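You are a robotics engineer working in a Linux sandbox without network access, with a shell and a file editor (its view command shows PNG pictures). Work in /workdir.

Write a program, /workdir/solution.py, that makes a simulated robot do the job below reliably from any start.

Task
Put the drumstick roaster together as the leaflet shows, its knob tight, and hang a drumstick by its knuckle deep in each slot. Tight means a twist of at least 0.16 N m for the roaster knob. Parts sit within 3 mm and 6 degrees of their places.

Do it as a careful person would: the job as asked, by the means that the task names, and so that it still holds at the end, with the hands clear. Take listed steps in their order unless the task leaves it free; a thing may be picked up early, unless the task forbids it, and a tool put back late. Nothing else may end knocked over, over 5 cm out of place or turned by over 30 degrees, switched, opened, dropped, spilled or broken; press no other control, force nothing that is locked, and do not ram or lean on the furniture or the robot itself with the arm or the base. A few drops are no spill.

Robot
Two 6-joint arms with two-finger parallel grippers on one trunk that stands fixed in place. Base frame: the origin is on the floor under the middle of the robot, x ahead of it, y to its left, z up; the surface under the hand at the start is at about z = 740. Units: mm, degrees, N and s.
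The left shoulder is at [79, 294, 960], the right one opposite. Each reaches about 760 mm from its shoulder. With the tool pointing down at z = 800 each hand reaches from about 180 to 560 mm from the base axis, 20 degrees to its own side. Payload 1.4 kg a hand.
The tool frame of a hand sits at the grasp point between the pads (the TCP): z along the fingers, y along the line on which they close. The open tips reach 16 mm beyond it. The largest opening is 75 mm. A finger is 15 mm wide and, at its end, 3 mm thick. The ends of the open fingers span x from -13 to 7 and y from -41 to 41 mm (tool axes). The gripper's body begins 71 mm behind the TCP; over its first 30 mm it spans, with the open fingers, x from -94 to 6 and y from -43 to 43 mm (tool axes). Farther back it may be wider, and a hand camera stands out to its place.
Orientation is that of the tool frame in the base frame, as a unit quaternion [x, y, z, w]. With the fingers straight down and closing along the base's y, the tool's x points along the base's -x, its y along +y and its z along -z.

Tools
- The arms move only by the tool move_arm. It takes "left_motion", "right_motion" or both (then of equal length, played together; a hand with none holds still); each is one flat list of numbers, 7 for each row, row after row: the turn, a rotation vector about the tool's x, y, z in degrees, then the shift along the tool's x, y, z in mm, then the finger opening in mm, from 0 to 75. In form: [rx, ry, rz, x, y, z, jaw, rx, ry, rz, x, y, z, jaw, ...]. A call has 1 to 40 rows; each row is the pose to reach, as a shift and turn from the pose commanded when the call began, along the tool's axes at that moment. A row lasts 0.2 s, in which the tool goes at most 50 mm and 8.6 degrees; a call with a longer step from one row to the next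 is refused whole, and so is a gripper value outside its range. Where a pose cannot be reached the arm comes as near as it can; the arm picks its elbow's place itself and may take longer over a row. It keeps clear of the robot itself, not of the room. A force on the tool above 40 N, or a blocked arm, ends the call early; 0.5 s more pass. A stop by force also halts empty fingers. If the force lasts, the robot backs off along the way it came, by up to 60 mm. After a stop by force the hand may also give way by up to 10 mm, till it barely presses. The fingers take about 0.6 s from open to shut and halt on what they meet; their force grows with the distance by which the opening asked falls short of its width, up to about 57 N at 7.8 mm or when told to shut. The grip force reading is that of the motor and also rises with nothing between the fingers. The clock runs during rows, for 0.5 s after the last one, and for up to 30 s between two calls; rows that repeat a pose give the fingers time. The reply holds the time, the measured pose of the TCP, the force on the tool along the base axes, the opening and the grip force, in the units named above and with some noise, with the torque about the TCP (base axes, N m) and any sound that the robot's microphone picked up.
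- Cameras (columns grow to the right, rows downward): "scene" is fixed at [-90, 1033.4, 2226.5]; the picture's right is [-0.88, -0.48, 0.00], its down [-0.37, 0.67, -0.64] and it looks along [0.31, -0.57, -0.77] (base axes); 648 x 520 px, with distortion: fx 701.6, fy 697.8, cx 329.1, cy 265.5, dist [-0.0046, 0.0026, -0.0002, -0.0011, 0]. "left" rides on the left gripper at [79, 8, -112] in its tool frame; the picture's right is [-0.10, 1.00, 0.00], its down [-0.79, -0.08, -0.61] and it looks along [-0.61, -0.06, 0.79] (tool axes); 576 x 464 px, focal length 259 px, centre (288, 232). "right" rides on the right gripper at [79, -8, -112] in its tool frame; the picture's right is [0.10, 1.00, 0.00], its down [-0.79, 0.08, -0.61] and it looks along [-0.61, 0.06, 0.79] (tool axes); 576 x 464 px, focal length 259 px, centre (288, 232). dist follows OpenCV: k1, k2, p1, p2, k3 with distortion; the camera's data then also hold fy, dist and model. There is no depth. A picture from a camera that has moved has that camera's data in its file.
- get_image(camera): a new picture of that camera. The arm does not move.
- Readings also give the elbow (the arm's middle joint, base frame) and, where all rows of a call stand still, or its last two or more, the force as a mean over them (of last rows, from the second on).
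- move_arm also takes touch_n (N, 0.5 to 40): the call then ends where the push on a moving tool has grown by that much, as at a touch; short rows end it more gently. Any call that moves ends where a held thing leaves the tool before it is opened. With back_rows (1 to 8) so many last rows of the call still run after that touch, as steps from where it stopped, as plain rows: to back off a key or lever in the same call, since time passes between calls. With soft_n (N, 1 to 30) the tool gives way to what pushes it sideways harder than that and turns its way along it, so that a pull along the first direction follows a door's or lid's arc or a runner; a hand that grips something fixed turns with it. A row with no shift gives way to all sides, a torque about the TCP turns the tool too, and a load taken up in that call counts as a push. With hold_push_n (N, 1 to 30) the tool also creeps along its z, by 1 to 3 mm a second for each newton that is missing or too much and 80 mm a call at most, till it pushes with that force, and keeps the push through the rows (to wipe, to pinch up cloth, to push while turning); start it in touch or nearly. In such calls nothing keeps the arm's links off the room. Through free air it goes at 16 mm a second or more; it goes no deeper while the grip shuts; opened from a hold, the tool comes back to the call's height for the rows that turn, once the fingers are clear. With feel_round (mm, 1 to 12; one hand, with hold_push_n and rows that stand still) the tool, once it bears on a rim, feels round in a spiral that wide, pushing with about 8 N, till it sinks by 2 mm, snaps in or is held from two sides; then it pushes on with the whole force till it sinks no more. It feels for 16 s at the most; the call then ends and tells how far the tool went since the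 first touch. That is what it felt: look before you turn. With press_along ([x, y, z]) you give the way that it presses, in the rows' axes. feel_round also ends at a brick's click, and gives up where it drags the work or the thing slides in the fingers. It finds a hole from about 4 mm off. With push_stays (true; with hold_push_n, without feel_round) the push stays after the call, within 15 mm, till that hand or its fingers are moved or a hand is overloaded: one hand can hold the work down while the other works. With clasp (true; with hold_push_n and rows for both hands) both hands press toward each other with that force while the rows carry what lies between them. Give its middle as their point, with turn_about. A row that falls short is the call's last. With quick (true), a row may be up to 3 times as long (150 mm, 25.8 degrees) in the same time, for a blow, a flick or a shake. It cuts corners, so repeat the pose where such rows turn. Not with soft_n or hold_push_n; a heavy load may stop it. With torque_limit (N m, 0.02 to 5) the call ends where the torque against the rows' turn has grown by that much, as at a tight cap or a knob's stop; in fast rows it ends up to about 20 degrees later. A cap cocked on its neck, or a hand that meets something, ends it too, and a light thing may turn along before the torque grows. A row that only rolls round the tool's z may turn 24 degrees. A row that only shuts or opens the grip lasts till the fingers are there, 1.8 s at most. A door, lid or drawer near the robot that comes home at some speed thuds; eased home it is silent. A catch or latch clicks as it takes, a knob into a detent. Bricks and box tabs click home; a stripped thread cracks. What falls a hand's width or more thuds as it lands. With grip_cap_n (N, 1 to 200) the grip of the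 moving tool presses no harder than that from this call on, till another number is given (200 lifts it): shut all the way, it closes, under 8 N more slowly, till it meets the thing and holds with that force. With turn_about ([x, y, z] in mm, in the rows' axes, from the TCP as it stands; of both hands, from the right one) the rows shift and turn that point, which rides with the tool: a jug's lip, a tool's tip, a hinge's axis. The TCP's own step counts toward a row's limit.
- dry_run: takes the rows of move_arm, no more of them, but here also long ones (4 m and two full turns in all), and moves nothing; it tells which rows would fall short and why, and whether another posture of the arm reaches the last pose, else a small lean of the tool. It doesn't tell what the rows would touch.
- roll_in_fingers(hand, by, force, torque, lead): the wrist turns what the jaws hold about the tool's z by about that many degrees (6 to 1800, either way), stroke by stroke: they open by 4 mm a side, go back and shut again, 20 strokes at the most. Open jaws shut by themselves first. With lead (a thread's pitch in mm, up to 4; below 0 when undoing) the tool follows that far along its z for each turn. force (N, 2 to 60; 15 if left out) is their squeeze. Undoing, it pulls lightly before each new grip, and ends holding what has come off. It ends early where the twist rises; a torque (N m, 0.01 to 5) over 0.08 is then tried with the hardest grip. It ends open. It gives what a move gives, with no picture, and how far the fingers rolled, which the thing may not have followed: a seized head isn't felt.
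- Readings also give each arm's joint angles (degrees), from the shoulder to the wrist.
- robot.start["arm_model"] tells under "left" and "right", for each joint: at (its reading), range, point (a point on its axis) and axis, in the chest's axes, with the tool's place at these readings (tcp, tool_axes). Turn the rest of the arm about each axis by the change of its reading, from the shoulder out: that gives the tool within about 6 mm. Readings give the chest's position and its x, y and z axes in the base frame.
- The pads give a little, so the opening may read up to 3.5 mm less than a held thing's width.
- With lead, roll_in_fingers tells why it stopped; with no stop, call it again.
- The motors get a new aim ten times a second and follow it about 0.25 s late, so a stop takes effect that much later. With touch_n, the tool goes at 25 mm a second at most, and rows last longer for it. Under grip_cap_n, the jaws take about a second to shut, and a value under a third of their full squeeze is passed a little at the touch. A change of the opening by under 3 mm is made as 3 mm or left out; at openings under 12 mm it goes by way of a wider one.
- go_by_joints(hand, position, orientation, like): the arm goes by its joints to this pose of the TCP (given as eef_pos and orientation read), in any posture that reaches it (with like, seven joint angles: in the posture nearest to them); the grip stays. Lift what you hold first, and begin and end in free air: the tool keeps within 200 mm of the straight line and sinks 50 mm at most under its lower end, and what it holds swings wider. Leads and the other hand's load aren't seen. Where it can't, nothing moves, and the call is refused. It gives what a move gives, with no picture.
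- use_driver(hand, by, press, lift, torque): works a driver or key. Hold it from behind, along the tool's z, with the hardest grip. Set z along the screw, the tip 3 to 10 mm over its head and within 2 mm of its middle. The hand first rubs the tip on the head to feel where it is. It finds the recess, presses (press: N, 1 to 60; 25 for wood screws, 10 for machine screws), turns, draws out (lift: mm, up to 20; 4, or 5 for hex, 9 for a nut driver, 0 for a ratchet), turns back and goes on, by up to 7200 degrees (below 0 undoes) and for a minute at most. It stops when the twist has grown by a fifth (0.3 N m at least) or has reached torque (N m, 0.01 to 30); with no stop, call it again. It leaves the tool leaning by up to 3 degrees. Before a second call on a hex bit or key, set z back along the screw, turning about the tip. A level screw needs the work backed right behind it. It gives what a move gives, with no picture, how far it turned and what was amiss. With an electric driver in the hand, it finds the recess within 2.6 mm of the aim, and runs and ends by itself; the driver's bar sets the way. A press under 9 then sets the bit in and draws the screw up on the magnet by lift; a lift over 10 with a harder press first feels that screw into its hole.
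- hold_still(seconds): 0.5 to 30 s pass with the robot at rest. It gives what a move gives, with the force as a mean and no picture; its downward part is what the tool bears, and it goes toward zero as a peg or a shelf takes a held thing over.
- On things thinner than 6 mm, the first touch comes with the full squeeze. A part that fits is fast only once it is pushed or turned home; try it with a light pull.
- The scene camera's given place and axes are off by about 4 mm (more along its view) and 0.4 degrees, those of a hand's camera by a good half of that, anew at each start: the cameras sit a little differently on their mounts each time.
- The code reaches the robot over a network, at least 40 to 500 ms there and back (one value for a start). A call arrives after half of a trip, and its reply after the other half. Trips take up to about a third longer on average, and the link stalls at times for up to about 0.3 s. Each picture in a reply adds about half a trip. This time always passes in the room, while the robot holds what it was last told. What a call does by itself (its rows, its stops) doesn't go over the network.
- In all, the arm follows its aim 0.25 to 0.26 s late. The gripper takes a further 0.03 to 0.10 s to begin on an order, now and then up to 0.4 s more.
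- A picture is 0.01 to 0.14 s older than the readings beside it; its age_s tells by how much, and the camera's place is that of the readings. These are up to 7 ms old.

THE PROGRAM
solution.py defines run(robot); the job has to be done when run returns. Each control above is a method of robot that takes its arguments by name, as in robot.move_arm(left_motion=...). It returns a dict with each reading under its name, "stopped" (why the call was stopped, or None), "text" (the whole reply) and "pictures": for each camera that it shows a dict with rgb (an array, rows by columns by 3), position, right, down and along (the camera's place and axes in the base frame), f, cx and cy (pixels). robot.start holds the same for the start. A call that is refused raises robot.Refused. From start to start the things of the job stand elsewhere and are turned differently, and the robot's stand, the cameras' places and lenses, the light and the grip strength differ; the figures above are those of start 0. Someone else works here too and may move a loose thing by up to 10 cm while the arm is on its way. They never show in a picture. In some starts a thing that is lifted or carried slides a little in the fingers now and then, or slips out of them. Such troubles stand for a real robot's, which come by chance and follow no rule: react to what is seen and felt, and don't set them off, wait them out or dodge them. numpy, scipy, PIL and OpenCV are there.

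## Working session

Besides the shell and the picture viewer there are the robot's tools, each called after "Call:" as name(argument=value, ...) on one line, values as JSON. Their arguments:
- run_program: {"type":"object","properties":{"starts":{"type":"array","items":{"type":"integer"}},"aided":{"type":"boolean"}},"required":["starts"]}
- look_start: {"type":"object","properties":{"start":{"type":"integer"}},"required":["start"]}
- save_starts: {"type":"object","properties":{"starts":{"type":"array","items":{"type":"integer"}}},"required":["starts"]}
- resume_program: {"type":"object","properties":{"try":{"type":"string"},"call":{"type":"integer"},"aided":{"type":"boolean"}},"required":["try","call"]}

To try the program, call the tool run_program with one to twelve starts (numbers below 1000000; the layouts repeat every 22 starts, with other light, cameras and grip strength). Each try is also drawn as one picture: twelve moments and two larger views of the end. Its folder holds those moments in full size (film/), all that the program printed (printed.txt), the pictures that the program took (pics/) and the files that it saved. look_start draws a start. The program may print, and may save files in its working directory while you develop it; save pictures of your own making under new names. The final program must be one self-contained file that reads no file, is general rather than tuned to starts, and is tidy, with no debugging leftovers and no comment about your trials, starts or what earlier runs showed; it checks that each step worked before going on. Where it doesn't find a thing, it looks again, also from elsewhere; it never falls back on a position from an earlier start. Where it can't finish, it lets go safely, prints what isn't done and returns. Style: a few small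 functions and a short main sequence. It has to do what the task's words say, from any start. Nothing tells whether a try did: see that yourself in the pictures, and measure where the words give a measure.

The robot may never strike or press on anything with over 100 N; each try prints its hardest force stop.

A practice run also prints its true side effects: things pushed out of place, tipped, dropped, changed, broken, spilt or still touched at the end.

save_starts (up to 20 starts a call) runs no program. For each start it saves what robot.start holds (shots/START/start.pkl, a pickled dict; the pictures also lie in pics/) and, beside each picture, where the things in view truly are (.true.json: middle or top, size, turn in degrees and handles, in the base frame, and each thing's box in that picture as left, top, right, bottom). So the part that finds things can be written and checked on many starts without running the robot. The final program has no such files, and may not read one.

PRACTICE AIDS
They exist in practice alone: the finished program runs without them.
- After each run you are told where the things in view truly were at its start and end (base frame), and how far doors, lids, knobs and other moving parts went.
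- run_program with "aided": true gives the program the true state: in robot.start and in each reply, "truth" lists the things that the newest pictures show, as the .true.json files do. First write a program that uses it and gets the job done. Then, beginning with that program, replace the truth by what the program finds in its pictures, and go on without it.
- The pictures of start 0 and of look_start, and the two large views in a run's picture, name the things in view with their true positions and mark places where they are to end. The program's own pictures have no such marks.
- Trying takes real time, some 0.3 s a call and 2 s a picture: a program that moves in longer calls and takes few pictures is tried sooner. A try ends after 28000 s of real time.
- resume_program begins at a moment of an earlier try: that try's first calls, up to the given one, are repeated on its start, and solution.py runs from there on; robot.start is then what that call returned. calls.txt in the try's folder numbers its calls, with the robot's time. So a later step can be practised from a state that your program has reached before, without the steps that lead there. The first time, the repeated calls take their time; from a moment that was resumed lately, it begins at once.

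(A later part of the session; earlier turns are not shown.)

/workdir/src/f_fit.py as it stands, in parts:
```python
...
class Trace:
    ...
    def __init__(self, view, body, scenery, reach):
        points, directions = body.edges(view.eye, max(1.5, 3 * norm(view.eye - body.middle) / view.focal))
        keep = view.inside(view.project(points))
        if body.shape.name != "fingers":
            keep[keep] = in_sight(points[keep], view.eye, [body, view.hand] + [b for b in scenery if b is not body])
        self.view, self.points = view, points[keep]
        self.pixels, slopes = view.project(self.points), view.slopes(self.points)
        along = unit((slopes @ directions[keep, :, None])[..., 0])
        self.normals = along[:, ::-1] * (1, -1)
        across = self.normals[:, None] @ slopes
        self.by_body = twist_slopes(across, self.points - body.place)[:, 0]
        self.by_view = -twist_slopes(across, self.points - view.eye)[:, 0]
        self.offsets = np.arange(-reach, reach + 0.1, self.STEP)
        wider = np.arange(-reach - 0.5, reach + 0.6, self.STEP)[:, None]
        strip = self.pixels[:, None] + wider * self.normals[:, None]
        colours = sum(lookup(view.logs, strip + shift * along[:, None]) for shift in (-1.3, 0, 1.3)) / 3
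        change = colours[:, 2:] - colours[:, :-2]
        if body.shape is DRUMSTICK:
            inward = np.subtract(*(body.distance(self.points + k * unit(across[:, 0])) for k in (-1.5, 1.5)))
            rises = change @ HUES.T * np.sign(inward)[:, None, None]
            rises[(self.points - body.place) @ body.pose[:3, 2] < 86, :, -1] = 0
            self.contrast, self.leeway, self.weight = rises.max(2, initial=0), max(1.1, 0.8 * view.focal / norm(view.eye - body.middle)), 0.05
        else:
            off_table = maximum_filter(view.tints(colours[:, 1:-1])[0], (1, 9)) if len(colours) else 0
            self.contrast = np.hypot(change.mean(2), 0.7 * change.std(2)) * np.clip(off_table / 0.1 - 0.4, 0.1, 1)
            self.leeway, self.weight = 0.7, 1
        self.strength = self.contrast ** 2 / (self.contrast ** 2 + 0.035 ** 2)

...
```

```bash
cd /workdir; cat src/k_handle.py src/l_build.py
```

```text
# ---------------------------------------------------------------- looking closely, picking up, putting down

GENTLE = 8    # the grip's force on meat


def viewpoint(cell, arm, point, across=(0, 0, 0), others=(), least=190, count=2000):
    """A pose of the tool from which the camera sees the point from nearby, and across the direction given."""
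    axes = aim(DICE.uniform(0, 80, count), heading(point - arm.chain.base) + DICE.uniform(-80, 80, count), DICE.uniform(-25, 25, count))
    rays = unit(np.c_[DICE.uniform(-0.3, 0.3, count), DICE.uniform(-0.55, -0.15, count), np.ones(count)])
    seen = apply(arm.chain.mount, rays * DICE.uniform(least, least + 240, (count, 1)))
    tools = np.vstack([[arm.tool], pose(point - (axes @ seen[..., None])[..., 0], axes)])
    angles, cameras = arm.chain.solve(tools), tools @ arm.chain.mount
    rays, sight = unit(apply(inverse(cameras), point[None])[:, 0]), cameras[:, :3, 3] - point
    costs = norm(sight, axis=1) / 150 + 3 / np.maximum(joint_room(angles), 0.01) + abs(unit(sight)[:, 2] - 0.45)
    costs += 2 * abs(unit(sight[:, :2]) @ unit(np.array(across[:2]))) + 10 * (rays @ unit(np.array([0, -0.35, 1])) < 0.93)
    costs[0] += 10 * (norm(sight[0]) < 0.8 * least) - 0.6
    for first in range(0, (costs < 10).sum(), 100):
        some = np.argsort(costs)[:(costs < 10).sum()][first:first + 100]
        for index in some[np.minimum(cell.apart(arm, angles[some], others), cell.clearance(arm, angles[some])) > 25]:
            if in_sight(point[None] + 25 * unit(sight[index]), point + sight[index], cell.things + [cell.other(arm).hand])[0]:
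                return tools[index]
    return None


def watch(cell, arm, point, *args, **options):
    """Bring the arm's camera to where it sees the point; the other arm makes way if it is free to."""
    tool, other = viewpoint(cell, arm, point, *args, **options), cell.other(arm)
    if tool is None and not other.held:
        cell.go(other, parked(other))
        tool = viewpoint(cell, arm, point, *args, **options)
    if tool is None:
        raise Trouble(f"the {arm.side} camera can't get a view")
    if norm(difference(arm.tool, tool)) > 1:
        cell.go(arm, tool)


def check(body, least=0.42):
    if body.support < least:
        raise Trouble(f"the {body.shape.name} isn't where it should be")


def feel_hold(cell, arm):
    """Find out from the hand's camera how the held thing sits in the fingers; it may have slid down."""
    view, body, closing = arm.look(), arm.held, arm.tool[:3, 1]
    view.spread, fits = VIEW_SPREAD / 20, []
    for slid in (0, 6, 12, 19, 26, 33, 40, 47):
        if not fits or max(guess.support for guess in fits) < 0.57:
            guess = Body(body.shape, moved(body.pose, slid * (closing * closing[2] - UP)))
            fits.append(fit(guess, [view], cell.scenery(body), (2, 2.5, 3 if slid else 2, 2)))
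            guess.support -= 0.04 * (slid > 0)
    best = max(fits, key=lambda guess: guess.support)
    log('hold', body.shape.name, [round(float(f.support), 2) for f in fits], difference(body.pose, best.pose), arm.width); snap('hold', [view], [best], cell, but=[body])
    check(best)
    body.pose, arm.hold = best.pose, inverse(arm.tool) @ best.pose


def take_hold(cell, arm, body, tool, force):
    """Look at the body again and grip it."""
    grip, views = inverse(body.pose) @ tool, []
    arm.grip(OPEN)
    watch(cell, arm, tool[:3, 3] if body.shape is PAN else body.middle)
    views.append(arm.look())
    cell.go(arm, tool @ pose(-BACK * UP))
    views.append(arm.look())
    views[0].spread, views[1].spread = 2 * VIEW_SPREAD, VIEW_SPREAD / 20
    locate(cell, body, views, (3, 1.5, 0.5 if tilt(body.pose) < 3 else 2, 2 if GRIPS[body.shape][0] < 24 else 0.1))
    arm.grip(ajar(body.shape))
    arm.settle(body.pose @ grip @ pose(-30 * UP), within=(2, 3))
    close_on(arm, body, body.pose @ grip, GRIPS[body.shape][1], force)


def close_on(arm, body, tool, width, force):
    """Move in the last bit and shut the fingers on the body, which has this width there."""
    arm.settle(tool, size=2.4, within=(2, 2), tries=2)
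    log('at grip', difference(tool, arm.tool))
    arm.grip(0, force)
    log('gripped', arm.width, _R.last[arm.side + '_gripper_force'], difference(tool, arm.tool))
    if abs(arm.width + 1 - width) > 3.5:
        raise Trouble(f"the fingers didn't close well on the {body.shape.name}")
    arm.held, arm.hold = body, inverse(arm.tool) @ moved(body.pose, tool[:3, 1] * ((arm.tool[:3, 3] - tool[:3, 3]) @ tool[:3, 1]))


def pick(cell, arm, body, tool):
    """Grip the body and lift it a little."""
    take_hold(cell, arm, body, tool, GENTLE if body.shape is DRUMSTICK else 200)
    arm.load, lifted = body.shape.mass, moved(arm.tool, 40 * UP)
    arm.slide(lifted, pace=8)
    log('lifted', difference(lifted, arm.tool))
    if body.shape is not DRUMSTICK:
        feel_hold(cell, arm)


def release(arm):
    """Let the held thing's weight off the arm, open the hand and draw it back."""
    here, arm.load, arm.droop = arm.angles, 0, DROOP
    arm.shiver([here] * 4, np.array([2, 2, 1.5, 0]))
    arm.held = None
    arm.grip(min(arm.width + 17, OPEN))
    arm.slide(arm.tool @ pose(-BACK * UP))


# ---------------------------------------------------------------- putting the roaster together

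# For each part: the part that it goes in or on, and its height in that one's frame when it
# is over it, when it enters, and when it is home.
SEATS = {POST: (PAN, 36, 35, 7.5), CUP: (POST, 181, 164, 32), LID: (POST, 181, 164, 58),
         TUBE: (POST, 181, 164, 79.2), WHEEL: (POST, 181, 164, 149.3), KNOB: (WHEEL, 31.7, 31.7, 25.3)}
DROPS = (0, 10, 20, 30, 40, 50)


def look_with_both(cell, arm, bodies, spreads):
    """Fit these bodies to a picture from each hand; the other arm's camera is the fixed one."""
    views, other = [arm.look(), cell.other(arm).look()], cell.other(arm)
    scenery, priors = cell.scenery(*bodies) + [arm.hand, other.hand], [(b.pose, s) for b, s in zip(bodies, spreads)]
    views[0].spread, views[1].spread = 3 * VIEW_SPREAD, VIEW_SPREAD / 10
    for body, spread in zip(bodies, spreads):
        search(body, views, scenery + bodies, spread)
    refine(bodies, views, scenery, priors)
    log('both', [(b.shape.name[-5:], round(float(b.support), 2), b.shown) for b in bodies], *[difference(p[0], b.pose) for p, b in zip(priors, bodies)], 'view', difference(views[0].pose, views[0].fitted)[:3])
    snap('both', views, bodies, cell, None, 80); tell(*bodies)
    if arm.held:
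        arm.hold = inverse(arm.tool) @ arm.held.pose


def base_spread(base):
    return np.diag([1.5, 1.5, 1, 0.2, 0.2, 1] if base.shape is PAN else [1.5, 1.5, 1, 0.5, 0.5, 2])


def work_down(arm, start, end, radius):
    """Lower the tool with a shiver, circling ever wider, so that what it holds finds its way."""
    count = int(norm(difference(start, end)[:3]) / 1.2) + 1
    shares = np.linspace(0, 1, count)
    tools = moved(between(start, end, shares), level(40 * np.arange(count)) * radius * shares[:, None])
    arm.shiver(arm.solve(np.vstack([tools, [end] * 3])), np.r_[np.full(count, 2.2), 1.7, 1.2, 0])


def fit_part(cell, shape):
    """Bring a part to its seat."""
    below, over, enters, home = SEATS[shape]
    part, base = cell.all(shape)[0], cell.all(below)[0]
    goal, rise, drops = base.pose @ pose(home * UP), over + 20 - home, DROPS if shape in (CUP, LID, TUBE) else (0,)
    arm, tool, stopover = plan(cell, part, best_grips(cell, part, goal, rise, drops)[0])
    log('PLAN', shape.name, arm.side, plan.cost, 'pitch', np.degrees(np.arccos(-tool[2, 2])) * np.sign(-tool[2, 0]), stopover)
    pick(cell, arm, part, tool)
    seat = inverse(base.pose) @ best_way(cell, arm, goal, rise, drops)
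    log('drop', seat[2, 3] - home)

    def tool_at(height):
        return base.pose @ pose(height * UP, seat[:3, :3]) @ inverse(arm.hold)

    mouth, hover, low = apply(base.pose, enters * UP), tool_at(over + 20), tool_at(seat[2, 3])
    cell.go(arm, moved(hover, unit((arm.chain.base - mouth) * (1, 1, 0)) * (shape.radius + 15)))
    stops = arm.solve(np.array([hover, low, low @ pose(-BACK * UP)]))
    watch(cell, cell.other(arm), mouth, arm.chain.camera(hover)[:3, 3] - mouth, stops)
    feel_hold(cell, arm)
    look_with_both(cell, arm, [part, base], [own_spread(part, 1.5, 1.5, 1, 1), base_spread(base)])
    check(part), check(base)
    arm.settle(tool_at(over + 14), within=(2, 3))
    inside = max(enters - 14, home - 3)
    for attempt in range(5):
        look_with_both(cell, arm, [part, base], [own_spread(part, 1, 1, 1, 1), base_spread(base) / 2])
        check(part)
        arm.settle(tool_at(enters + 8))
        log('hover', difference(tool_at(enters + 8), arm.tool), 'droop', arm.droop)
        work_down(arm, tool_at(enters + 8), tool_at(inside), 2 + attempt)
        log('entered', difference(tool_at(inside), arm.tool))
        if difference(tool_at(inside), arm.tool)[2] < 6.5:
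            break
        arm.settle(tool_at(over + 14), within=(2, 3))
    else:
        raise Trouble(f"the {shape.name} won't go on")
    arm.slide(tool_at(seat[2, 3] - 2), pace=8)
    log('down', difference(tool_at(seat[2, 3]), arm.tool))
    release(arm)
    part.pose = base.pose @ pose(home * UP, seat[:3, :3])
    look_with_both(cell, arm, [part, base], [own_spread(part, 1, 4, 1.5, 2), base_spread(base)])
    log('SEAT', difference(base.pose @ pose(home * UP, seat[:3, :3]), part.pose))
    cell.built.append(part)
    checkpoint(cell, 'done ' + shape.name)
```

```bash
cd /workdir; cat src/m_knob.py src/n_hang.py; cat dev/x1.py dev/x2.py dev/t31.py dev/dry.py dev/env.py dev/t32.py dev/lg.sh dev/sn.py
```

```text
# ---------------------------------------------------------------- drawing the pan near, tightening the knob

HANDY = 370    # the distance from a shoulder at which the arm gets all round the wheel


def rim_grips(pan):
    """Poses of the tool for pinching the pan's rim, clear of its handles, and the heading of each."""
    around = np.array([a for a in range(0, 360, 5) if abs(wrap(a, 180)) > 24])
    around, pitch, roll = np.array(list(itertools.product(around + heading(pan.pose[:, 0]), (20, 28), (90, -90)))).T
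    axes = aim(pitch, around + 180, roll)
    return pose(pan.place + 101.3 * level(around) + 16.5 * UP - PAD * axes[..., 2], axes), around


def plan_draw(cell, arm, pan):
    """A grip on the rim and a straight pull that bring the pan nearer to the arm, or None."""
    def miss(places):
        return np.maximum(norm((places - arm.chain.base)[..., :2], axis=-1) - HANDY, 0)

    shifts = np.arange(0, 240, 10)[:, None] * level(np.arange(0, 360, 5))[:, None]
    rim = apply(pan.pose, PAN.skin[norm(PAN.skin[:, :2], axis=1) > 101][::3])
    gaps = gaps_to(cell.scenery(*cell.built), rim + shifts[:, :, None], 0, table=False)
    inside = -cell.scan.top.distance((pan.place + shifts)[..., :2].reshape(-1, 2)).reshape(gaps.shape)
    free = (gaps >= min(15, gaps[0, 0] - 2)) & (inside > 110)
    shifts = shifts[np.logical_and.accumulate(free, axis=1)]
    gains = miss(pan.place) - miss(pan.place + shifts) - 0.1 * norm(shifts, axis=1)
    tools, around = rim_grips(pan)
    for shift in shifts[np.argsort(-gains)][:min((gains > 20).sum(), 100)]:
        askew = abs(wrap(around - heading(shift)))
        ends = np.stack([tools, moved(tools, shift)])[:, askew < 20]
        angles = arm.chain.solve(np.concatenate([ends, ends @ pose(-BACK * UP)]))
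        joints = joint_room(angles - arm.chain.errors[:6]).min(0)
        if len(joints) and joints.max() > 4:
            best = (np.minimum(joints, 12) - askew[askew < 20] / 2 - 99 * (joints <= 4)).argmax()
            if cell.room(arm, angles[:, best], ajar(PAN), cell.built).min() > 0:
                return ends[0, best], shift
    return None


def sight_roaster(cell, arm, spread):
    """Find the roaster again, near where it is thought to be."""
    pan, wheel = cell.all(PAN)[0], cell.all(WHEEL)[0]
    for camera in (arm, cell.other(arm)):
        watch(cell, camera, wheel.place, least=280)
    views = [arm.look(), cell.other(arm).look()]
    for body, followers in ((pan, cell.built), (wheel, [b for b in cell.built if b is not pan])):
        before = body.pose
        fit(body, views, cell.scenery(body), spread)
        log('roaster', body.shape.name, body.support, difference(before, body.pose)); snap('roaster', views, [body], cell); tell(body)
        check(body)
        for part in followers:
            part.pose = body.pose @ inverse(before) @ part.pose if part is not body else part.pose
        spread = (2, 1.5, 1, 4)


def draw_pan(cell, arm):
    """Pull the roaster over the table by its rim till the arm gets all round it."""
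    pan = cell.all(PAN)[0]
    for _ in range(3):
        way = plan_draw(cell, arm, pan)
        if way is None:
            break
        tool, shift = way
        log('DRAW', shift, 'D', norm((pan.place - arm.chain.base)[:2]), norm((pan.place + shift - arm.chain.base)[:2]))
        take_hold(cell, arm, pan, tool, 200)
        arm.held, start = None, arm.tool
        arm.slide(moved(start, shift), pace=10)
        log('drawn', difference(moved(start, shift), arm.tool), arm.force, arm.width)
        for part in cell.built:
            part.pose = moved(part.pose, (arm.tool[:3, 3] - start[:3, 3]) * (1, 1, 0))
        arm.settle(arm.tool, tries=1)
        arm.grip(ajar(PAN))
        arm.slide(arm.tool @ pose(-BACK * UP))
        sight_roaster(cell, arm, (6, 1.5, 0.3, 5))
    checkpoint(cell, 'drawn')


def stroke_poses(cell, arm, wheel):
    """Poses of the tool, ten degrees apart, along the longest clockwise stroke that the arm can make about the knob."""
    middle = apply(wheel.pose, 34 * UP)
    axes = aim(np.arange(0, 50, 5)[:, None], heading(middle - arm.chain.base) + np.arange(90, -91, -10))
    tools = pose(middle - PAD * axes[..., 2], axes)
    low, high = joint_room(arm.chain.solve(np.stack([tools, tools @ pose(-40 * UP)])) - arm.chain.errors[:6])
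    good = (low > 10) & (high.max(1, keepdims=True) > 10)
    best = (good.sum(1) - 0.7 * np.arange(len(good))).argmax()
    if good[best].sum() < 5:
        raise Trouble("the knob is out of reach")
    return tools[best, good[best]]


def stroke(arm, tools, force, torque, pace):
    """Grip the knob and turn it through these poses, or till the twist has grown by `torque`."""
    arm.settle(tools[0], size=2.4, within=(1.5, 2), tries=2)
    arm.grip(0, force)
    if abs(arm.width - GRIPS[KNOB][1]) > 3.5:
        raise Trouble("the fingers didn't close well on the knob")
    t0, stop = arm.torque, ''
    try:
        arm.slide(*tools[1:], pace=pace, torque_limit=torque)
    except Trouble as e:
        stop = 'STOP'
    at = np.argmin([norm(difference(t, arm.tool)[3:]) for t in tools])
    log('stroke', force, arm.width, _R.last[arm.side + '_gripper_force'], t0, arm.torque, 'at', at, 'lag', difference(tools[at], arm.tool), stop)
    arm.grip(50)
    arm.slide(*tools[at::-1], pace=30)
    return bool(stop)


def tighten(cell, arm):
    """Screw the knob down and turn it tight."""
    knob, wheel = cell.all(KNOB)[0], cell.all(WHEEL)[0]
    tools = stroke_poses(cell, arm, wheel)
    log('strokes', len(tools), np.degrees(np.arccos(-tools[0, 2, 2])))
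    arm.grip(50)
    above = tools @ pose(-40 * UP)
    above = above[joint_room(arm.chain.solve(above) - arm.chain.errors[:6]).argmax()]
    cell.go(arm, above)
    watch(cell, cell.other(arm), knob.middle, (0, 0, 0), arm.solve(tools[::3]))
    look_with_both(cell, arm, [knob, wheel], [own_spread(knob, 1.5, 3, 1, 1), base_spread(wheel)])
    tools = stroke_poses(cell, arm, wheel)
    arm.slide(above @ pose(40 * UP), *tools[len(tools) // 2::-1], pace=20)
    for k in range(int(2600 / 10 / (len(tools) - 1))):
        stop = stroke(arm, tools, 12, 0.13, 30)
        if k % 3 == 0 or stop:
            cell.other(arm).look(); tell(knob, wheel)
        if stop:
            stop = stroke(arm, tools[:4], 25, 0.3, 8)
            cell.other(arm).look(); tell(knob, wheel)
            if stop:
                break
    arm.slide(*tools[:len(tools) // 2], above, pace=20)
    checkpoint(cell, 'tight')


# ---------------------------------------------------------------- hanging the drumsticks

KNUCKLE, KNUCKLE_WIDTH = 111, 23.5   # where the knuckle is on a drumstick
NECK = 102.8                         # where a hanging drumstick meets the wheel's top
DEEP, OUTSIDE = 66.5, 104            # how far from the post it is at the end of a slot, and before its mouth
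RAISED = 5.5                         # how much higher than it will hang it is slid in


def knuckle_grip(lean):
    """The tool's pose in the frame of a drumstick that it holds by the knuckle."""
    return pose(KNUCKLE * UP, aim(lean, 0)) @ pose((2, 0, -PAD))


def in_slot(wheel, slot, radius=DEEP, raised=0, turned=0):
    return wheel.pose @ pose(np.multiply.outer(radius, level(360 / SLOTS * slot)) + np.multiply.outer(4 - NECK + raised, UP), spin(turned))


def hanging_costs(cell, arm, slot, grips):
    """What speaks against sliding a drumstick into the slot, by each of these grips and each way round."""
    wheel, turns = cell.all(WHEEL)[0], np.arange(0, 360, 10)
    outer, inner = (in_slot(wheel, slot, radius, RAISED, turns) @ grips[:, None] for radius in (OUTSIDE + 15, DEEP))
    stops = arm.chain.solve(np.stack([outer, inner, inner @ pose(-BACK * UP), moved(outer, 15 * UP)]))
    joints, costs = joint_room(stops - arm.chain.errors[:6]).min(0), np.full(outer.shape[:2], np.inf)
    good = joints > 6
    if good.any():
        gaps = cell.room(arm, stops[:3, good].reshape(-1, 6), 40, [wheel, *cell.all(DRUMSTICK)]).reshape(3, -1).min(0)
        lean = 1 + inner[good][:, 2, 2] + 0.5 * (stops[1, good, 5] / 60) ** 2
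        costs[good] = np.where(gaps > 5, 12 / joints[good] + 8 / np.maximum(gaps, 5) + lean, np.inf)
    return costs, turns


def gap_between(arm, angles, other, other_angles):
    (centres, radii), (balls, widths) = arm.balls(angles, 56), other.balls(other_angles, 56)
    return (norm(centres[:, :, None] - balls[:, None], axis=-1) - radii[:, None] - widths).min()


def meeting(cell, giver, taker, grip, count=1500):
    """Poses of both tools in which one hand can take the drumstick from the other by this grip."""
    places = DICE.uniform((300, -200, TABLE + 120), (520, 200, TABLE + 280), (count, 3))
    yaws = heading((places - taker.chain.base).T) + DICE.uniform(-40, 40, count)
    taking = pose(places, aim(DICE.uniform(10, 60, count), yaws, DICE.uniform(-40, 40, count)))[:, None]
    sticks = taking @ inverse(grip) @ pose(axes=spin(np.arange(0, 360, 15)))
    giving, taking = np.broadcast_arrays(sticks @ inverse(giver.hold), taking)
    giving, taking, sticks = (poses.reshape(-1, 4, 4) for poses in (giving, taking, sticks))
    stops = [arm.chain.solve(np.stack([tools, tools @ pose(-BACK * UP)], 1)) for arm, tools in ((giver, giving), (taker, taking))]
    joints = np.minimum(joint_room(stops[0]), joint_room(stops[1])).min(1)
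    costs = 15 / np.maximum(joints - 6, 0.01) + (sticks[:, 2, 3] - TABLE) / 100 + 2 * (1 - sticks[:, 2, 2])
    costs += np.maximum(cell.scan.top.distance(sticks[:, :2, 3]) + 130, 0) / 40
    for k in np.argsort(costs)[:min((costs < 12).sum(), 400)]:
        if (min(cell.room(arm, angles[k], OPEN, [giver.held]).min() for arm, angles in zip((giver, taker), stops)) > 25
                and gap_between(giver, stops[0][k, :1], taker, stops[1][k]) > 30
                and gaps_to(cell.scenery(giver.held), apply(sticks[k], DRUMSTICK.skin), 0) > 30):
            log('meeting', costs[k], joints[k], taking[k, :3, 3], stops[0][k, 0].round(), stops[1][k, 0].round(), 'tilt', tilt(sticks[k]))
            return giving[k], taking[k]
    raise Trouble("the hands find no place to meet")


def hand_over(cell, giver, taker, grip):
    """Pass a drumstick that is held by its meat to the other hand, which takes it by the knuckle."""
    stick = giver.held
    giving, taking = meeting(cell, giver, taker, grip)
    grip = inverse(giving @ giver.hold) @ taking
    cell.go(giver, giving)
    taker.grip(OPEN)
    cell.go(taker, taking @ pose(-BACK * UP))
    views = [taker.look()]
    locate(cell, stick, views, (3, 3, 2.5, 0.1), [giver.hand])
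    giver.hold = inverse(giver.tool) @ stick.pose
    taker.grip(55)
    taker.settle(stick.pose @ grip @ pose(-12 * UP), within=(2, 3))
    views.append(taker.look())
    views[1].spread = VIEW_SPREAD / 20
    locate(cell, stick, views, (2.5, 2.5, 2.5, 0.1), [giver.hand])
    giver.hold = inverse(giver.tool) @ stick.pose
    close_on(taker, stick, stick.pose @ grip, KNUCKLE_WIDTH, 25)
    taker.load = DRUMSTICK.mass
    release(giver)


def sight_slot(cell, arm, stick):
    """Find the wheel, as this arm sees it, and with both cameras a drumstick at it."""
    wheel, other = cell.all(WHEEL)[0], cell.other(arm)
    own, beside, hands = arm.look(), other.look(), [arm.hand, other.hand]
    own.spread = beside.spread = VIEW_SPREAD / 5
    locate(cell, wheel, [own], (2, 1.5, 0.5, 3), hands)
    twin = fit(Body(WHEEL, wheel.pose), [beside], cell.scenery(wheel) + hands, (3, 3, 0.5, 0.5))
    log('twin', twin.support, twin.shown, difference(wheel.pose, twin.pose))
    beside.pose = wheel.pose @ inverse(twin.pose) @ beside.pose
    locate(cell, stick, [own, beside] if twin.support > 0.4 else [own], (2, 2, 2, 0.1), hands)
    if arm.held:
        arm.hold = inverse(arm.tool) @ stick.pose


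def slide_in(cell, arm, slot):
    """Slide the drumstick that the arm holds by its knuckle to the end of the slot, and leave it there."""
    stick, wheel, other = arm.held, cell.all(WHEEL)[0], cell.other(arm)
    costs, turns = hanging_costs(cell, arm, slot, inverse(arm.hold)[None])
    if costs.min() == np.inf:
        raise Trouble("the drumstick can't be brought to its slot as it is held")

    def tool_at(radius, raised):
        return in_slot(wheel, slot, radius, raised, turns[costs.argmin()]) @ inverse(arm.hold)

    cell.go(arm, tool_at(OUTSIDE + 15, RAISED + 10), pace=20)
    neck = apply(in_slot(wheel, slot, OUTSIDE - 15), NECK * UP)
    stops = arm.solve(np.array([tool_at(DEEP, 0), tool_at(DEEP, 0) @ pose(-BACK * UP)]))
    watch(cell, other, neck, arm.chain.camera(arm.tool)[:3, 3] - neck, stops)
    for attempt in range(4):
        sight_slot(cell, arm, stick)
        arm.settle(tool_at(OUTSIDE - 4, RAISED))
        log('mouth', difference(tool_at(OUTSIDE - 4, RAISED), arm.tool), 'hold', apply(arm.hold, KNUCKLE * UP))
        radii = np.r_[np.arange(OUTSIDE - 4, DEEP - 4, -1.5), [DEEP - 4] * 3]
        arm.shiver(arm.solve(tool_at(radii, RAISED)), np.r_[np.full(len(radii) - 3, 2), 1.6, 1.2, 0])
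        log('slid', apply(inverse(in_slot(wheel, slot) @ pose(axes=spin(45 * slot))) @ stick.pose, NECK * UP) - NECK * UP)
        sight_slot(cell, arm, stick)
        if depth(wheel, stick) < DEEP + 3.5:
            break
        arm.slide(tool_at(OUTSIDE + 4, RAISED))
    else:
        raise Trouble("a drumstick won't go into its slot")
    log('depth', depth(wheel, stick))
    arm.settle(tool_at(DEEP - 1, 1), size=2.4, tries=1)
    release(arm)
    stick.pose = in_slot(wheel, slot)
    sight_slot(cell, arm, stick)
    log('HUNG', slot, depth(wheel, stick), difference(in_slot(wheel, slot), stick.pose))
    cell.hung[slot] = stick


def depth(wheel, stick):
    """How far the drumstick's neck is from the post."""
    return norm(apply(inverse(wheel.pose) @ stick.pose, NECK * UP)[:2])


def hang_one(cell):
    """One hand picks a drumstick up by its meat; the other takes it by the knuckle and hangs it in a free slot."""
    wheel, grips_there = cell.all(WHEEL)[0], knuckle_grip(np.arange(15, 50, 7.5))
    options = []
    for arm in cell.arms:
        slots = sorted(set(range(SLOTS)) - set(cell.hung), key=lambda slot: -norm(in_slot(wheel, slot)[:3, 3] - arm.chain.base))
        costs = [hanging_costs(cell, arm, slot, grips_there)[0].min(1) for slot in slots]
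        options.append(next(((c.min(), slot, grips_there[c.argmin()]) for c, slot in zip(costs, slots) if c.min() < np.inf), (np.inf,)))
    there = np.array([[2 * option[0]] for option in options[::-1]])
    loose = [stick for stick in cell.all(DRUMSTICK) if stick not in cell.hung.values()]
    stick = min(loose, key=lambda stick: (best_grips(cell, stick, stick.pose)[0] + there).min())
    giver, tool, stopover = plan(cell, stick, there)
    taker = cell.other(giver)
    _, slot, grip = options[cell.arms.index(taker)]
    log('HANG', giver.side, plan.cost, stick.middle, 'slot', slot, 'lean', np.degrees(np.arccos(-grip[2, 2])), 'tilt', np.degrees(np.arcsin(tool[2, 1])), stopover)
    pick(cell, giver, stick, tool)
    hand_over(cell, giver, taker, grip)
    slide_in(cell, taker, slot)
    checkpoint(cell, 'hung')


def run(robot):
    cell=_begin(robot); get_bearings(cell); checkpoint(cell,'survey')
    try:
        for sh in (POST,CUP,LID,TUBE,WHEEL): fit_part(cell,sh)
    except Trouble as e: log('TROUBLE',e)
def run(robot):
    cell=_begin(robot,'/workdir/runs/027_start4/cp_336.pkl'); cell.hung={}
    cell.things=[b for b in cell.things if b.shape is not DRUMSTICK]; take_stock(cell,cell.scan,[DRUMSTICK])
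    try:
        sight_roaster(cell,cell.right,(2,1.5,0.3,2))
        for k in range(2): hang_one(cell)
    except Trouble as e: log('TROUBLE',e)
from env import *
for f in sys.argv[1:]:
    cell=load(glob.glob(f'/workdir/runs/{f}/cp_36.pkl')[0])[0]; s=int(f.split('start')[1])
    cell.things=[b for b in cell.things if b.shape is not DRUMSTICK]; sc=cell.scan; t=time.time()
    area=sc.clear_of([b for b in cell.things if b.shape is not TRAY])
    F=distinct(sc.find(DRUMSTICK,RESTS[DRUMSTICK][0],area,cell.things,17))
    TT=np.array([t['centre'] for t in truth(s) if 'drumstick' in t['name']])
    print(f,round(time.time()-t))
    for b in F:
        k=norm(TT-b.middle,axis=1).argmin(); print('  %.2f'%b.support,(b.middle-TT[k]).round(),round(tilt(b.pose)),end=';')
    print()
"""Planning-only harness: perfect arms, no vision."""
from env import *
import env
G=env.__dict__
def _fit(body,views,scenery,spread): body.support=0.7; return body
def _refine(bodies,*a):
    for b in bodies: b.support=0.7
    for v in a[0]: v.fitted=v.pose
G.update(fit=_fit,search=lambda *a:None,refine=_refine,snap=lambda *a,**k:None,checkpoint=lambda *a:None,tell=lambda *a:None)
def quiet(): G['log']=lambda *a:None
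def perfect(cell):
    class R: last={'right_gripper_force':0,'left_gripper_force':0}; n=0; t=0; truth=None
    G['_R']=R
    def send(self,commands,**o):
        self.command=commands[-1]; R.n+=1+len(commands)//40; R.t+=0.8+0.2*len(commands)
        if self.opening>0: self.width=self.opening
        elif self.width>0 and 'grip_cap_n' in o:
            tcp=apply(self.tool,PAD*UP); b=min(cell.things,key=lambda b:b.distance(tcp[None])[0]+(3 if b.shape is POST else 0) if b.shape is not REST else 99)
            ys=np.arange(-37,37,0.5); inside=ys[np.min([b.distance(tcp+ys[:,None]*self.tool[:3,1]+dz*self.tool[:3,2]) for dz in (-5,0)],0)<0]; self.width=np.ptp(inside) if len(inside) else 0
        if self.held: self.held.pose=self.tool@self.hold
    def goto(self,path,*a,**o):
        q=np.array(path[-1]); self.drag=np.zeros(6); r=q
        for _ in range(3): r=q-self.chain.bend(r,self.load)
        self.read=r; send(self,[self.chain.as_read(r)]*len(path))
        if o.get('torque_limit'):
            R.strokes=getattr(R,'strokes',0)+1
            if R.strokes>3: raise Trouble('torque')
    class V: pose=np.eye(4)
    def look(self): R.n+=1; return V()
    Arm.send=send; Arm.play=goto; Arm.shiver=goto; Arm.look=look
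    return R
def layout(s):
    cell=Cell(Mock(s)); B=true_bodies(s); cell.things=list(B.values()); cell.built=[B[PAN]]
    for t in truth(s):
        if t['name']=='chicken drumstick':
            rest=lying(29,14,122,1)[0]; d=level(t['yaw']-90); 
            where=pose(axes=spin(t['yaw']-90))@rest; cell.things.append(Body(DRUMSTICK,moved(where,(*t['centre'][:2],TABLE))))
    if WHEEL in B: cell.things.append(Body(REST,pose((*B[WHEEL].place[:2],TABLE))))
    class S: pass
    cell.scan=sc=S(); sc.cells=np.indices(Scan.SIZE).reshape(2,-1).T; sc.spots=np.c_[Scan.LOW+3*sc.cells,np.full(len(sc.cells),TABLE)]
    edge=max(230,B[PAN].place[0]-225); sc.top=Outline(square(640,1240,edge+320)-(0,100))
    return cell

def assembled(s):
    cell=layout(s); pan=cell.all(PAN)[0]
    for sh,(below,_,_,home) in SEATS.items():
        if not cell.all(sh): cell.things.append(Body(sh,np.eye(4)))
        b=cell.all(sh)[0]; b.pose=cell.all(below)[0].pose@pose(UP*home); cell.built.append(b)
    return cell
import sys,pickle,glob,json,time,os
exec(compile(''.join(open(f).read() for f in sorted(glob.glob('/workdir/src/*.py'))+['/workdir/dev/tail.py']),'/tmp/all.py','exec'))
open('/tmp/all.py','w').write(''.join(open(f).read() for f in sorted(glob.glob('/workdir/src/*.py'))+['/workdir/dev/tail.py']))
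sys.path.insert(0,'/workdir/dev')
from mont import mont
_LOG=sys.stdout
Chain.frame=np.eye(4)
load=_load; dump=_dump
def truth(s):
    T={}
    for k in (s%22,s%22+22):
      for f in glob.glob(f'/workdir/shots/{k}/pics/*.true.json'):
        for t in json.load(open(f))['things']: T[(t['name'],tuple(t['centre']))]=t
    return list(T.values())
def root(*a): return np.diag(np.array(a,float))
class Mock:
    class Refused(Exception): pass
    def __init__(s,n):
        s.start=pickle.load(open(f'/workdir/shots/{n}/start.pkl','rb')); s.T={k:read_pose(s.start,k) for k in('left','right')}; s.w={'left':75,'right':75}; s.t=0; s.n=0; s.pics=0
        s.ch={k:Chain(s.start,k) for k in s.T}
    def reply(s):
        r={'stopped':None,'text':'','time':s.t}
        for k,T in s.T.items(): r.update({k+'_eef_pos':T[:3,3],k+'_orientation':Rotation.from_matrix(T[:3,:3]).as_quat(),k+'_grip_width':s.w[k],k+'_wrist_force':[0,0,0],k+'_torque':[0,0,0],k+'_gripper_force':0})
        return r
    def move_arm(s,**k):
        s.n+=1
        for side in s.T:
            if side+'_motion' in k:
                R=np.array(k[side+'_motion']).reshape(-1,7); P=pose(R[:,3:6],turn(R[:,:3])); Q=np.concatenate([np.eye(4)[None],P]); D=inverse(Q[:-1])@Q[1:]
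                assert len(R)<=40 and norm(D[:,:3,3],axis=1).max()<=50 and norm(turn_vector(D),axis=1).max()<=8.6,(norm(D[:,:3,3],axis=1).max(),norm(turn_vector(D),axis=1).max())
                s.T[side]=s.T[side]@P[-1]; s.w[side]=R[-1,6]; s.t+=len(R)*.2+.8
        return s.reply()
    def get_image(s,camera):
        s.pics+=1; C=s.T[camera]@s.ch[camera].mount
        return {'text':'','pictures':{camera:{**s.start['pictures'][camera],'position':C[:3,3],'right':C[:3,0],'down':C[:3,1],'along':C[:3,2]}}}
def near(views,p,n=3): 
    vs=[v for v in views if v.inside(v.project(p),20) and in_sight(p[None],v.eye,[v.hand])[0]]
    return sorted(vs,key=lambda v:norm(v.eye-p))[:n]
def defaults(f):
    import inspect; return {k:v.default for k,v in inspect.signature(f).parameters.items()}
NAMES={'roaster pan':PAN,'roaster post':POST,'smoke cup':CUP,'smoke cup lid':LID,'spacer tube':TUBE,'slotted wheel':WHEEL,'roaster knob':KNOB,'post holder':HOLDER,'sheet pan':TRAY}
def true_bodies(s):
    return {NAMES[t['name']]:Body(NAMES[t['name']],pose((*t['centre'][:2],t['foot_top_z'][0]),spin(t['yaw']))) for t in truth(s) if t['name'] in NAMES and t['tilt']<2}
def records(run):
    f=open(glob.glob(f'/workdir/runs/{run}*/rec.pkl')[0],'rb'); out=[]
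    while True:
        try: out.append(pickle.load(f))
        except EOFError: return out
def joint_log(run,side='right'):
    R=records(run); st=R[0][2]; ch=Chain(st,side); cmd=read_pose(st,side); q0=ch.solve(cmd); out=[]
    for n,(name,k,r) in enumerate(R):
        if name=='move_arm' and side+'_motion' in k:
            M=np.array(k[side+'_motion']).reshape(-1,7); P=cmd@pose(M[:,3:6],turn(M[:,:3])); cmd=P[-1]; q=ch.solve(read_pose(r,side))
            out.append((n,ch.solve(P),q0,q,r)); q0=q
    return out
from dry import *
import traceback as _tb
for s in map(int,sys.argv[1:]):
    cell=assembled(s); R=perfect(cell); t=time.time()
    G['log']=lambda *a: print(' ',*[round(float(x),1) if isinstance(x,float) else x for x in a]) if a[0] in('HANG','DRAW') else None
    print('LAYOUT',s)
    try:
        draw_pan(cell,cell.right)
        for k in range(8): hang_one(cell)
    except Trouble as e: print('TROUBLE',e,[(f.name,f.line[:60]) for f in _tb.extract_tb(e.__traceback__)][2:-1])
    print(R.n,round(R.t),round(time.time()-t))
#!/bin/bash
# lg.sh run pattern width
cat /workdir/runs/$1*/log.txt | grep -E "${2:-.}" | sed 's/np.float64//g; s/  */ /g; s/\[ /[/g; s/ \]/]/g' | cut -c1-${3:-200}
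import sys,glob,cv2,numpy as np
fs=[f for p in sys.argv[2:] for f in sorted(glob.glob(f'/workdir/runs/{sys.argv[1]}*/snap/{p}.jpg'))]
T=[]
for f in fs:
    im=cv2.imread(f)
    for k in range(0,im.shape[1],360):
        t=im[:,k:k+360].copy(); cv2.putText(t,f.split('/')[3][4:]+' '+f.split('/')[-1][:-4],(3,14),0,.5,(0,0,255),1); T.append(t)
n=4 if len(T)>3 else len(T)
T+=[T[0]*0]*(-len(T)%n)
cv2.imwrite('/workdir/viz/m1.png',np.vstack([np.hstack(T[i:i+n]) for i in range(0,len(T),n)]))
```

```bash
cd /workdir/dev; cp ../src/f_fit.py /tmp/f_fit.bak; for w in 0.05 0.25 1; do sed "s/ \* view.focal \/ norm(view.eye - body.middle)), 0.05/ * view.focal \/ norm(view.eye - body.middle)), $w/" /tmp/f_fit.bak > ../src/f_fit.py; echo W $w; python t31.py 021_start1 021_start4; done; cp /tmp/f_fit.bak ../src/f_fit.py
```

```text
W 0.05
021_start1 6
  0.68 [-3. -9. -1.] 97;  0.65 [-6. -8. -0.] 97;  0.64 [-4. -7. -1.] 97;  0.60 [-5. -1. -1.] 98;  0.58 [-7. -6. -1.] 99;  0.57 [-4. -4. -1.] 98;  0.57 [-3. -6. -1.] 97;  0.55 [-1. -3. -1.] 98;  0.34 [  3. -62.  -0.] 97;
021_start4 5
  0.58 [  6. -10.  -0.] 97;  0.58 [ 9. -8.  1.] 97;  0.55 [  7. -13.   0.] 98;  0.52 [  4. -13.   2.] 97;  0.51 [ 4. -8.  1.] 98;  0.43 [  8. -12.   0.] 98;  0.36 [ -2. -11.  -1.] 96;  0.17 [ 2. -9.  0.] 98;
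W 0.25
021_start1 6
  0.71 [-3. -9. -1.] 97;  0.68 [-6. -6. -0.] 100;  0.68 [-4. -5. -0.] 96;  0.67 [-2. -4.  0.] 98;  0.66 [-6. -8. -1.] 97;  0.66 [-5. -3. -1.] 98;  0.65 [-4. -7. -1.] 97;  0.61 [-3. -5. -1.] 96;  0.38 [  2. -61.  -0.] 99;
021_start4 5
  0.74 [  7. -12.  -0.] 97;  0.73 [  7. -13.   3.] 93;  0.70 [  9. -13.   2.] 101;  0.64 [ 5. -9.  2.] 99;  0.63 [  4. -10.   2.] 101;  0.62 [  8. -12.  -0.] 101;  0.61 [ 9. -8.  2.] 97;  0.40 [ -5. -12.  -1.] 95;
W 1
021_start1 5
  0.72 [-4. -9. -0.] 98;  0.71 [-2. -4.  1.] 98;  0.71 [-5. -5.  0.] 95;  0.69 [-4. -7. -2.] 98;  0.68 [-5. -3. -0.] 98;  0.67 [-6. -8. -1.] 97;  0.65 [-3. -7. -2.] 97;  0.62 [-3. -5. -0.] 96;  0.39 [  2. -61.   0.] 100;
021_start4 5
  0.76 [  7. -12.  -0.] 97;  0.75 [  7. -13.   3.] 93;  0.72 [  9. -13.   3.] 101;  0.68 [  5. -10.   2.] 100;  0.68 [  5. -12.   2.] 94;  0.67 [  5. -10.   2.] 98;  0.63 [ 8. -8.  3.] 97;  0.41 [ -5. -12.  -2.] 93;
```

```bash
cd /workdir; ls runs; dev/lg.sh 029_start4 . 220 | head -80; cat dev/t33.py dev/t34.py dev/t35.py
```

```text
002_start1
004_start0
005_start0
006_start0
006_start7
007_start0
008_start0
009_start0
010_start0
011_start0
012_start19
012_start2
012_start3
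012_start9
013_start13
014_start13
014_start4
015_start0
015_start13
016_start0
016_start13
017_start13
018_start4
019_start13
020_start1
020_start7
021_start1
021_start4
021_start7
022_start1
023_start1
024_start4
025_start4
026_start4
027_start4
028_start4
029_start4
[339 799s 9c] roaster roaster pan 0.73 [0.38 -0.36 0.56 -0.05 -0.01 0.08]
[339 799s 9c] true: r pan [423.0, -137.0, 758.0] err [-4.39 -9.55 4.71] tilt 0/0.2 yaw -95/83
[339 799s 10c] roaster slotted wheel 0.55 [1.56 3.67 -2.15 -0.13 -0.11 -10.73]
[339 799s 10c] true: wheel [423.0, -137.0, 906.0] err [-3.2 -5.66 2.02] tilt 0/0.3 yaw -97/-8
[339 799s 11c] HANG left 2.88 [519.71 321.52 762.53] slot 1 lean 22.5 tilt 4.81 None
[344 811s 11c] locate drumstick [0.61] 302 [-1.07 1.52 0.42 0.19 0.06 0.23]
[344 811s 11c] true: stick [511.0, 330.0, 762.0] err [7.39 -6.98 1.16] tilt 97/97.0 yaw -9/99
[350 823s 11c] at grip [1.05 0.02 0.08 0.12 -0.13 0.23]
[351 825s 11c] gripped 42.4 9.5 [0.94 -0.08 0.18 0.12 -0.13 0.23]
[352 827s 11c] lifted [-1.89 -0.07 -3.37 0.01 0.45 -0.21]
[352 827s 11c] meeting 2.34 19.86 [445.96 139.05 933.21] [10. 40. 29. 13. -66. -98.] [40. 48. -29. 29. 33. -7.] tilt 31.85
[356 841s 12c] locate drumstick [0.55, 0.61] 124 [-2.06 0.33 -0.84 0.96 0.71 0.33]
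[356 841s 12c] true: stick [437.0, 180.0, 883.0] err [3.9 -8.98 1.16] tilt 32/33.4 yaw -88/111
[361 850s 12c] locate drumstick [0.64] 284 [-0.2 -0.36 -0.21 -0.23 -0.09 -0.03]
[361 850s 12c] true: stick [437.0, 180.0, 882.0] err [3.6 -9.14 2.09] tilt 32/33.1 yaw -88/111
[363 853s 12c] at grip [1.19 0.67 0.38 -0.12 -0.01 -0.11]
[364 855s 13c] gripped 21.6 21.5 [1.8 0.86 0.85 -0.11 -0.24 -0.22]
[371 872s 13c] locate slotted wheel [0.71] 250 [-1.87 -4.69 -1.03 0.14 0.33 -0.55]
[371 872s 13c] true: wheel [423.0, -137.0, 906.0] err [-5.01 -10.38 0.98] tilt 0/0.6 yaw -97/-8
[371 872s 13c] twin 0.81 399 [0.24 4.57 2.61 -0.05 -0.37 0.18]
[371 872s 13c] locate drumstick [0.51, 0.63] 217 [-2.94 0.19 0.76 0.63 0.94 0.]
[371 872s 13c] true: stick [516.0, -58.0, 878.0] err [-2.79 -12.5 0.63] tilt 0/1.3 yaw -123/72
[373 878s 14c] mouth [-0.38 0.25 -0.27 0.1 -0.07 -0.1] hold [0.98 -0.37 6.44]
[374 884s 14c] slid [-0.8 0.49 7.05]
[376 884s 14c] locate slotted wheel [0.66] 462 [-0.97 -0.09 0.62 0.17 -0.16 0.65]
[376 884s 14c] true: wheel [423.0, -137.0, 906.0] err [-6. -10.49 1.6] tilt 0/0.4 yaw -96/-8
[376 884s 14c] twin 0.77 360 [1.34 4.17 1.91 -0.16 -0.22 -0.07]
[376 884s 14c] locate drumstick [0.61] 92 [-0.47 -0.29 -0.06 -0.02 0.1 0.]
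[376 884s 14c] true: stick [475.0, -95.0, 864.0] err [-5.4 -11.94 1.92] tilt 1/0.4 yaw -118/72
[376 884s 14c] depth 66.32
[382 892s 14c] locate slotted wheel [0.72] 452 [0.81 0.16 1.14 -0.07 -0. 0.35]
[382 892s 14c] true: wheel [423.0, -137.0, 906.0] err [-5.19 -10.32 2.74] tilt 0/0.4 yaw -96/-7
[382 892s 15c] twin 0.76 360 [0.63 4.26 0.79 -0.22 -0.11 0.]
[382 892s 15c] locate drumstick [0.58] 111 [-0.1 -0.03 -0.22 0.12 0.04 -0.]
[382 892s 15c] true: stick [474.0, -95.0, 855.0] err [-4.56 -12.2 5.27] tilt 0/0.5 yaw -118/-8
[382 892s 15c] HUNG 1 65.59 [-0.67 -0.38 -1.31 0.19 0.04 -0.35]
[382 892s 15c] CHECKPOINT hung call 382
[382 892s 16c] HANG left 3.05 [537.55 181.61 762.55] slot 0 lean 22.5 tilt 9.79 None
[387 902s 16c] locate drumstick [0.58] 298 [1.55 -0.04 0.52 -0.2 0.13 0.9]
[387 902s 16c] true: stick [534.0, 190.0, 762.0] err [4.14 -8.48 0.87] tilt 97/98.3 yaw -16/90
[392 912s 16c] at grip [-0.38 0.81 -1.25 0.15 0.19 0.14]
[393 913s 16c] gripped 42.4 6.8 [-0.19 0.7 -1.16 0.15 0.19 0.14]
[394 916s 16c] lifted [0.93 0.57 -1.8 0.19 -0.02 0.24]
[394 916s 16c] meeting 2.38 20.82 [495.88 142.52 939.96] [8. 53. -1. 32. -67. -82.] [41. 48. -30. 23. 7. 32.] tilt 33.42
[398 928s 17c] locate drumstick [0.23, 0.47, 0.55] 124 [0. -5.11 -2.9 -6.92 -1.82 -2.48]
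[398 928s 17c] true: stick [503.0, 186.0, 893.0] err [3.42 -11.08 1.45] tilt 29/28.6 yaw -83/111
[403 937s 17c] locate drumstick [0.59] 279 [0.65 -0.5 -0.05 -0. -0.2 -0.1]
[403 937s 17c] true: stick [503.0, 186.0, 893.0] err [3.83 -11.56 1.35] tilt 29/28.7 yaw -83/111
[405 941s 17c] at grip [-0.29 -0.4 0.18 0.12 0.18 -0.]
[406 943s 17c] gripped 21.4 24.5 [-0.32 -0.83 -0.59 -0.23 0.18 -0.12]
[413 960s 18c] locate slotted wheel [0.67] 212 [-0.01 -0.09 -0.97 -0.28 0.11 0.03]
[413 960s 18c] true: wheel [423.0, -137.0, 906.0] err [-5.19 -10.37 1.78] tilt 0/0.6 yaw -96/-7
[413 960s 18c] twin 0.68 348 [0.35 3.64 0.42 0.09 -0.21 -0.08]
[413 960s 18c] locate drumstick [0.62] 203 [-0.43 -0.56 -0.24 -0.36 -0.1 0.]
[413 960s 18c] true: stick [536.0, -148.0, 873.0] err [-5.41 -13.65 0.75] tilt 0/0.6 yaw -102/92
[417 970s 18c] mouth [-0.05 -0.43 -1.34 -0.19 0.19 -0.03] hold [-2.03 0.21 8.16]
[418 977s 18c] slid [-0.83 0.46 5.04]
[420 977s 18c] locate slotted wheel [0.63] 432 [-0.78 1.04 -0.12 0.32 -0.02 -0.22]
[420 977s 18c] true: wheel [423.0, -137.0, 906.0] err [-5.97 -9.38 1.66] tilt 0/0.5 yaw -96/-7
[420 977s 19c] twin 0.65 358 [1.57 3.23 0.47 -0.17 -0.2 0.12]
[420 977s 19c] locate drumstick [0.46, 0.48, 0.42] 64 [-0.69 0. -0.75 0.37 -0.18 0.]
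[420 977s 19c] true: stick [489.0, -144.0, 863.0] err [-6.96 -11.66 1.11] tilt 1/0.2 yaw -102/93
[420 977s 19c] depth 65.59
[426 985s 19c] locate slotted wheel [0.61] 420 [0.79 -0.21 1.16 -0.25 0.75 -0.04]
[426 985s 19c] true: wheel [423.0, -137.0, 906.0] err [-5.05 -9.55 2.81] tilt 1/1.3 yaw -96/-8
[426 985s 20c] twin 0.71 358 [1.1 3.39 -0.2 -0.27 0.11 0.16]
[426 985s 20c] locate drumstick [0.48, 0.52, 0.51] 68 [-0.25 0. -0.93 -0.3 -0.15 0.]
[426 985s 20c] true: stick [488.0, -143.0, 855.0] err [-5.87 -11.64 4.32] tilt 1/0.4 yaw -103/-7
[426 985s 20c] HUNG 0 65.08 [0.26 0.69 -1.28 -0.05 -0.9 0.04]
[426 985s 20c] CHECKPOINT hung call 426
from dry import *
cell=assembled(0); R=perfect(cell); quiet()
draw_pan(cell,cell.right)
route=Cell.route
def r(self,arm,goal,margin=18):
    try: return route(self,arm,goal,margin)
    except Trouble:
        for a in cell.arms: a.robot=None
        sc=cell.scan; cell.scan=None; dump((cell,arm.side,goal),"/tmp/fail.pkl")
        A=np.linspace(arm.angles,goal,12); print(A[[0,-1]]); print(self.clearance(arm,A),self.room(arm,A,but=[arm.held]),self.apart(arm,A),arm.chain.forward(A)[0][[0,-1],:3,3],self.other(arm).tool[:3,3],sep='\n'); raise
Cell.route=r
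for k in range(8): hang_one(cell)
from dry import *
cell,side,goal=load('/tmp/fail.pkl'); arm=getattr(cell,side); self=cell
A=np.linspace(arm.angles,goal,12); print(A[[0,-1]]); print(self.clearance(arm,A),self.room(arm,A,but=[arm.held]),self.apart(arm,A),arm.chain.forward(A)[0][[0,-1],:3,3],self.other(arm).tool[:3,3],sep='\n')
for b in cell.things:
    sk=apply(arm.chain.forward(goal)[0]@arm.hold,DRUMSTICK.skin); g=gaps_to([b],sk,0)
    if g<40: print(b.shape.name,g)
from env import *
views,bodies,sc=load(glob.glob('/workdir/runs/028*/snap/0357_both.pkl')[0]); b=bodies[0]
p0=b.pose; T=[]
sc=sc+[v.hand for v in views]
for k in range(4):
    b.pose=moved(p0,DICE.normal(size=3)*3,DICE.normal(size=3)*2)
    fit(b,views,sc,(4,4,4,0.1)); print(round(b.support,2),apply(b.pose,111*UP),b.middle,tilt(b.pose))
T=[draw(v,[b],None,75,420,sc) for v in views]
views,bodies,sc=load(glob.glob('/workdir/runs/028*/snap/0352_hold.pkl')[0]); b=bodies[0]; sc=[x for x in sc if norm(x.middle-b.middle)>30]
p0=moved(b.pose,(-4.46,3.46,11.44),(1.43,0,-3.3))
for sl in (0,0,6,12):
    b.pose=moved(p0,-sl*UP); fit(b,views,sc,(2,2.5,2,0.1)); print(sl,round(b.support,2),difference(p0,b.pose))
    if sl==0: im=draw(views[0],[b],None,75,420,sc)
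cv2.imwrite('/workdir/viz/m1.png',np.hstack(T+[im]))
```

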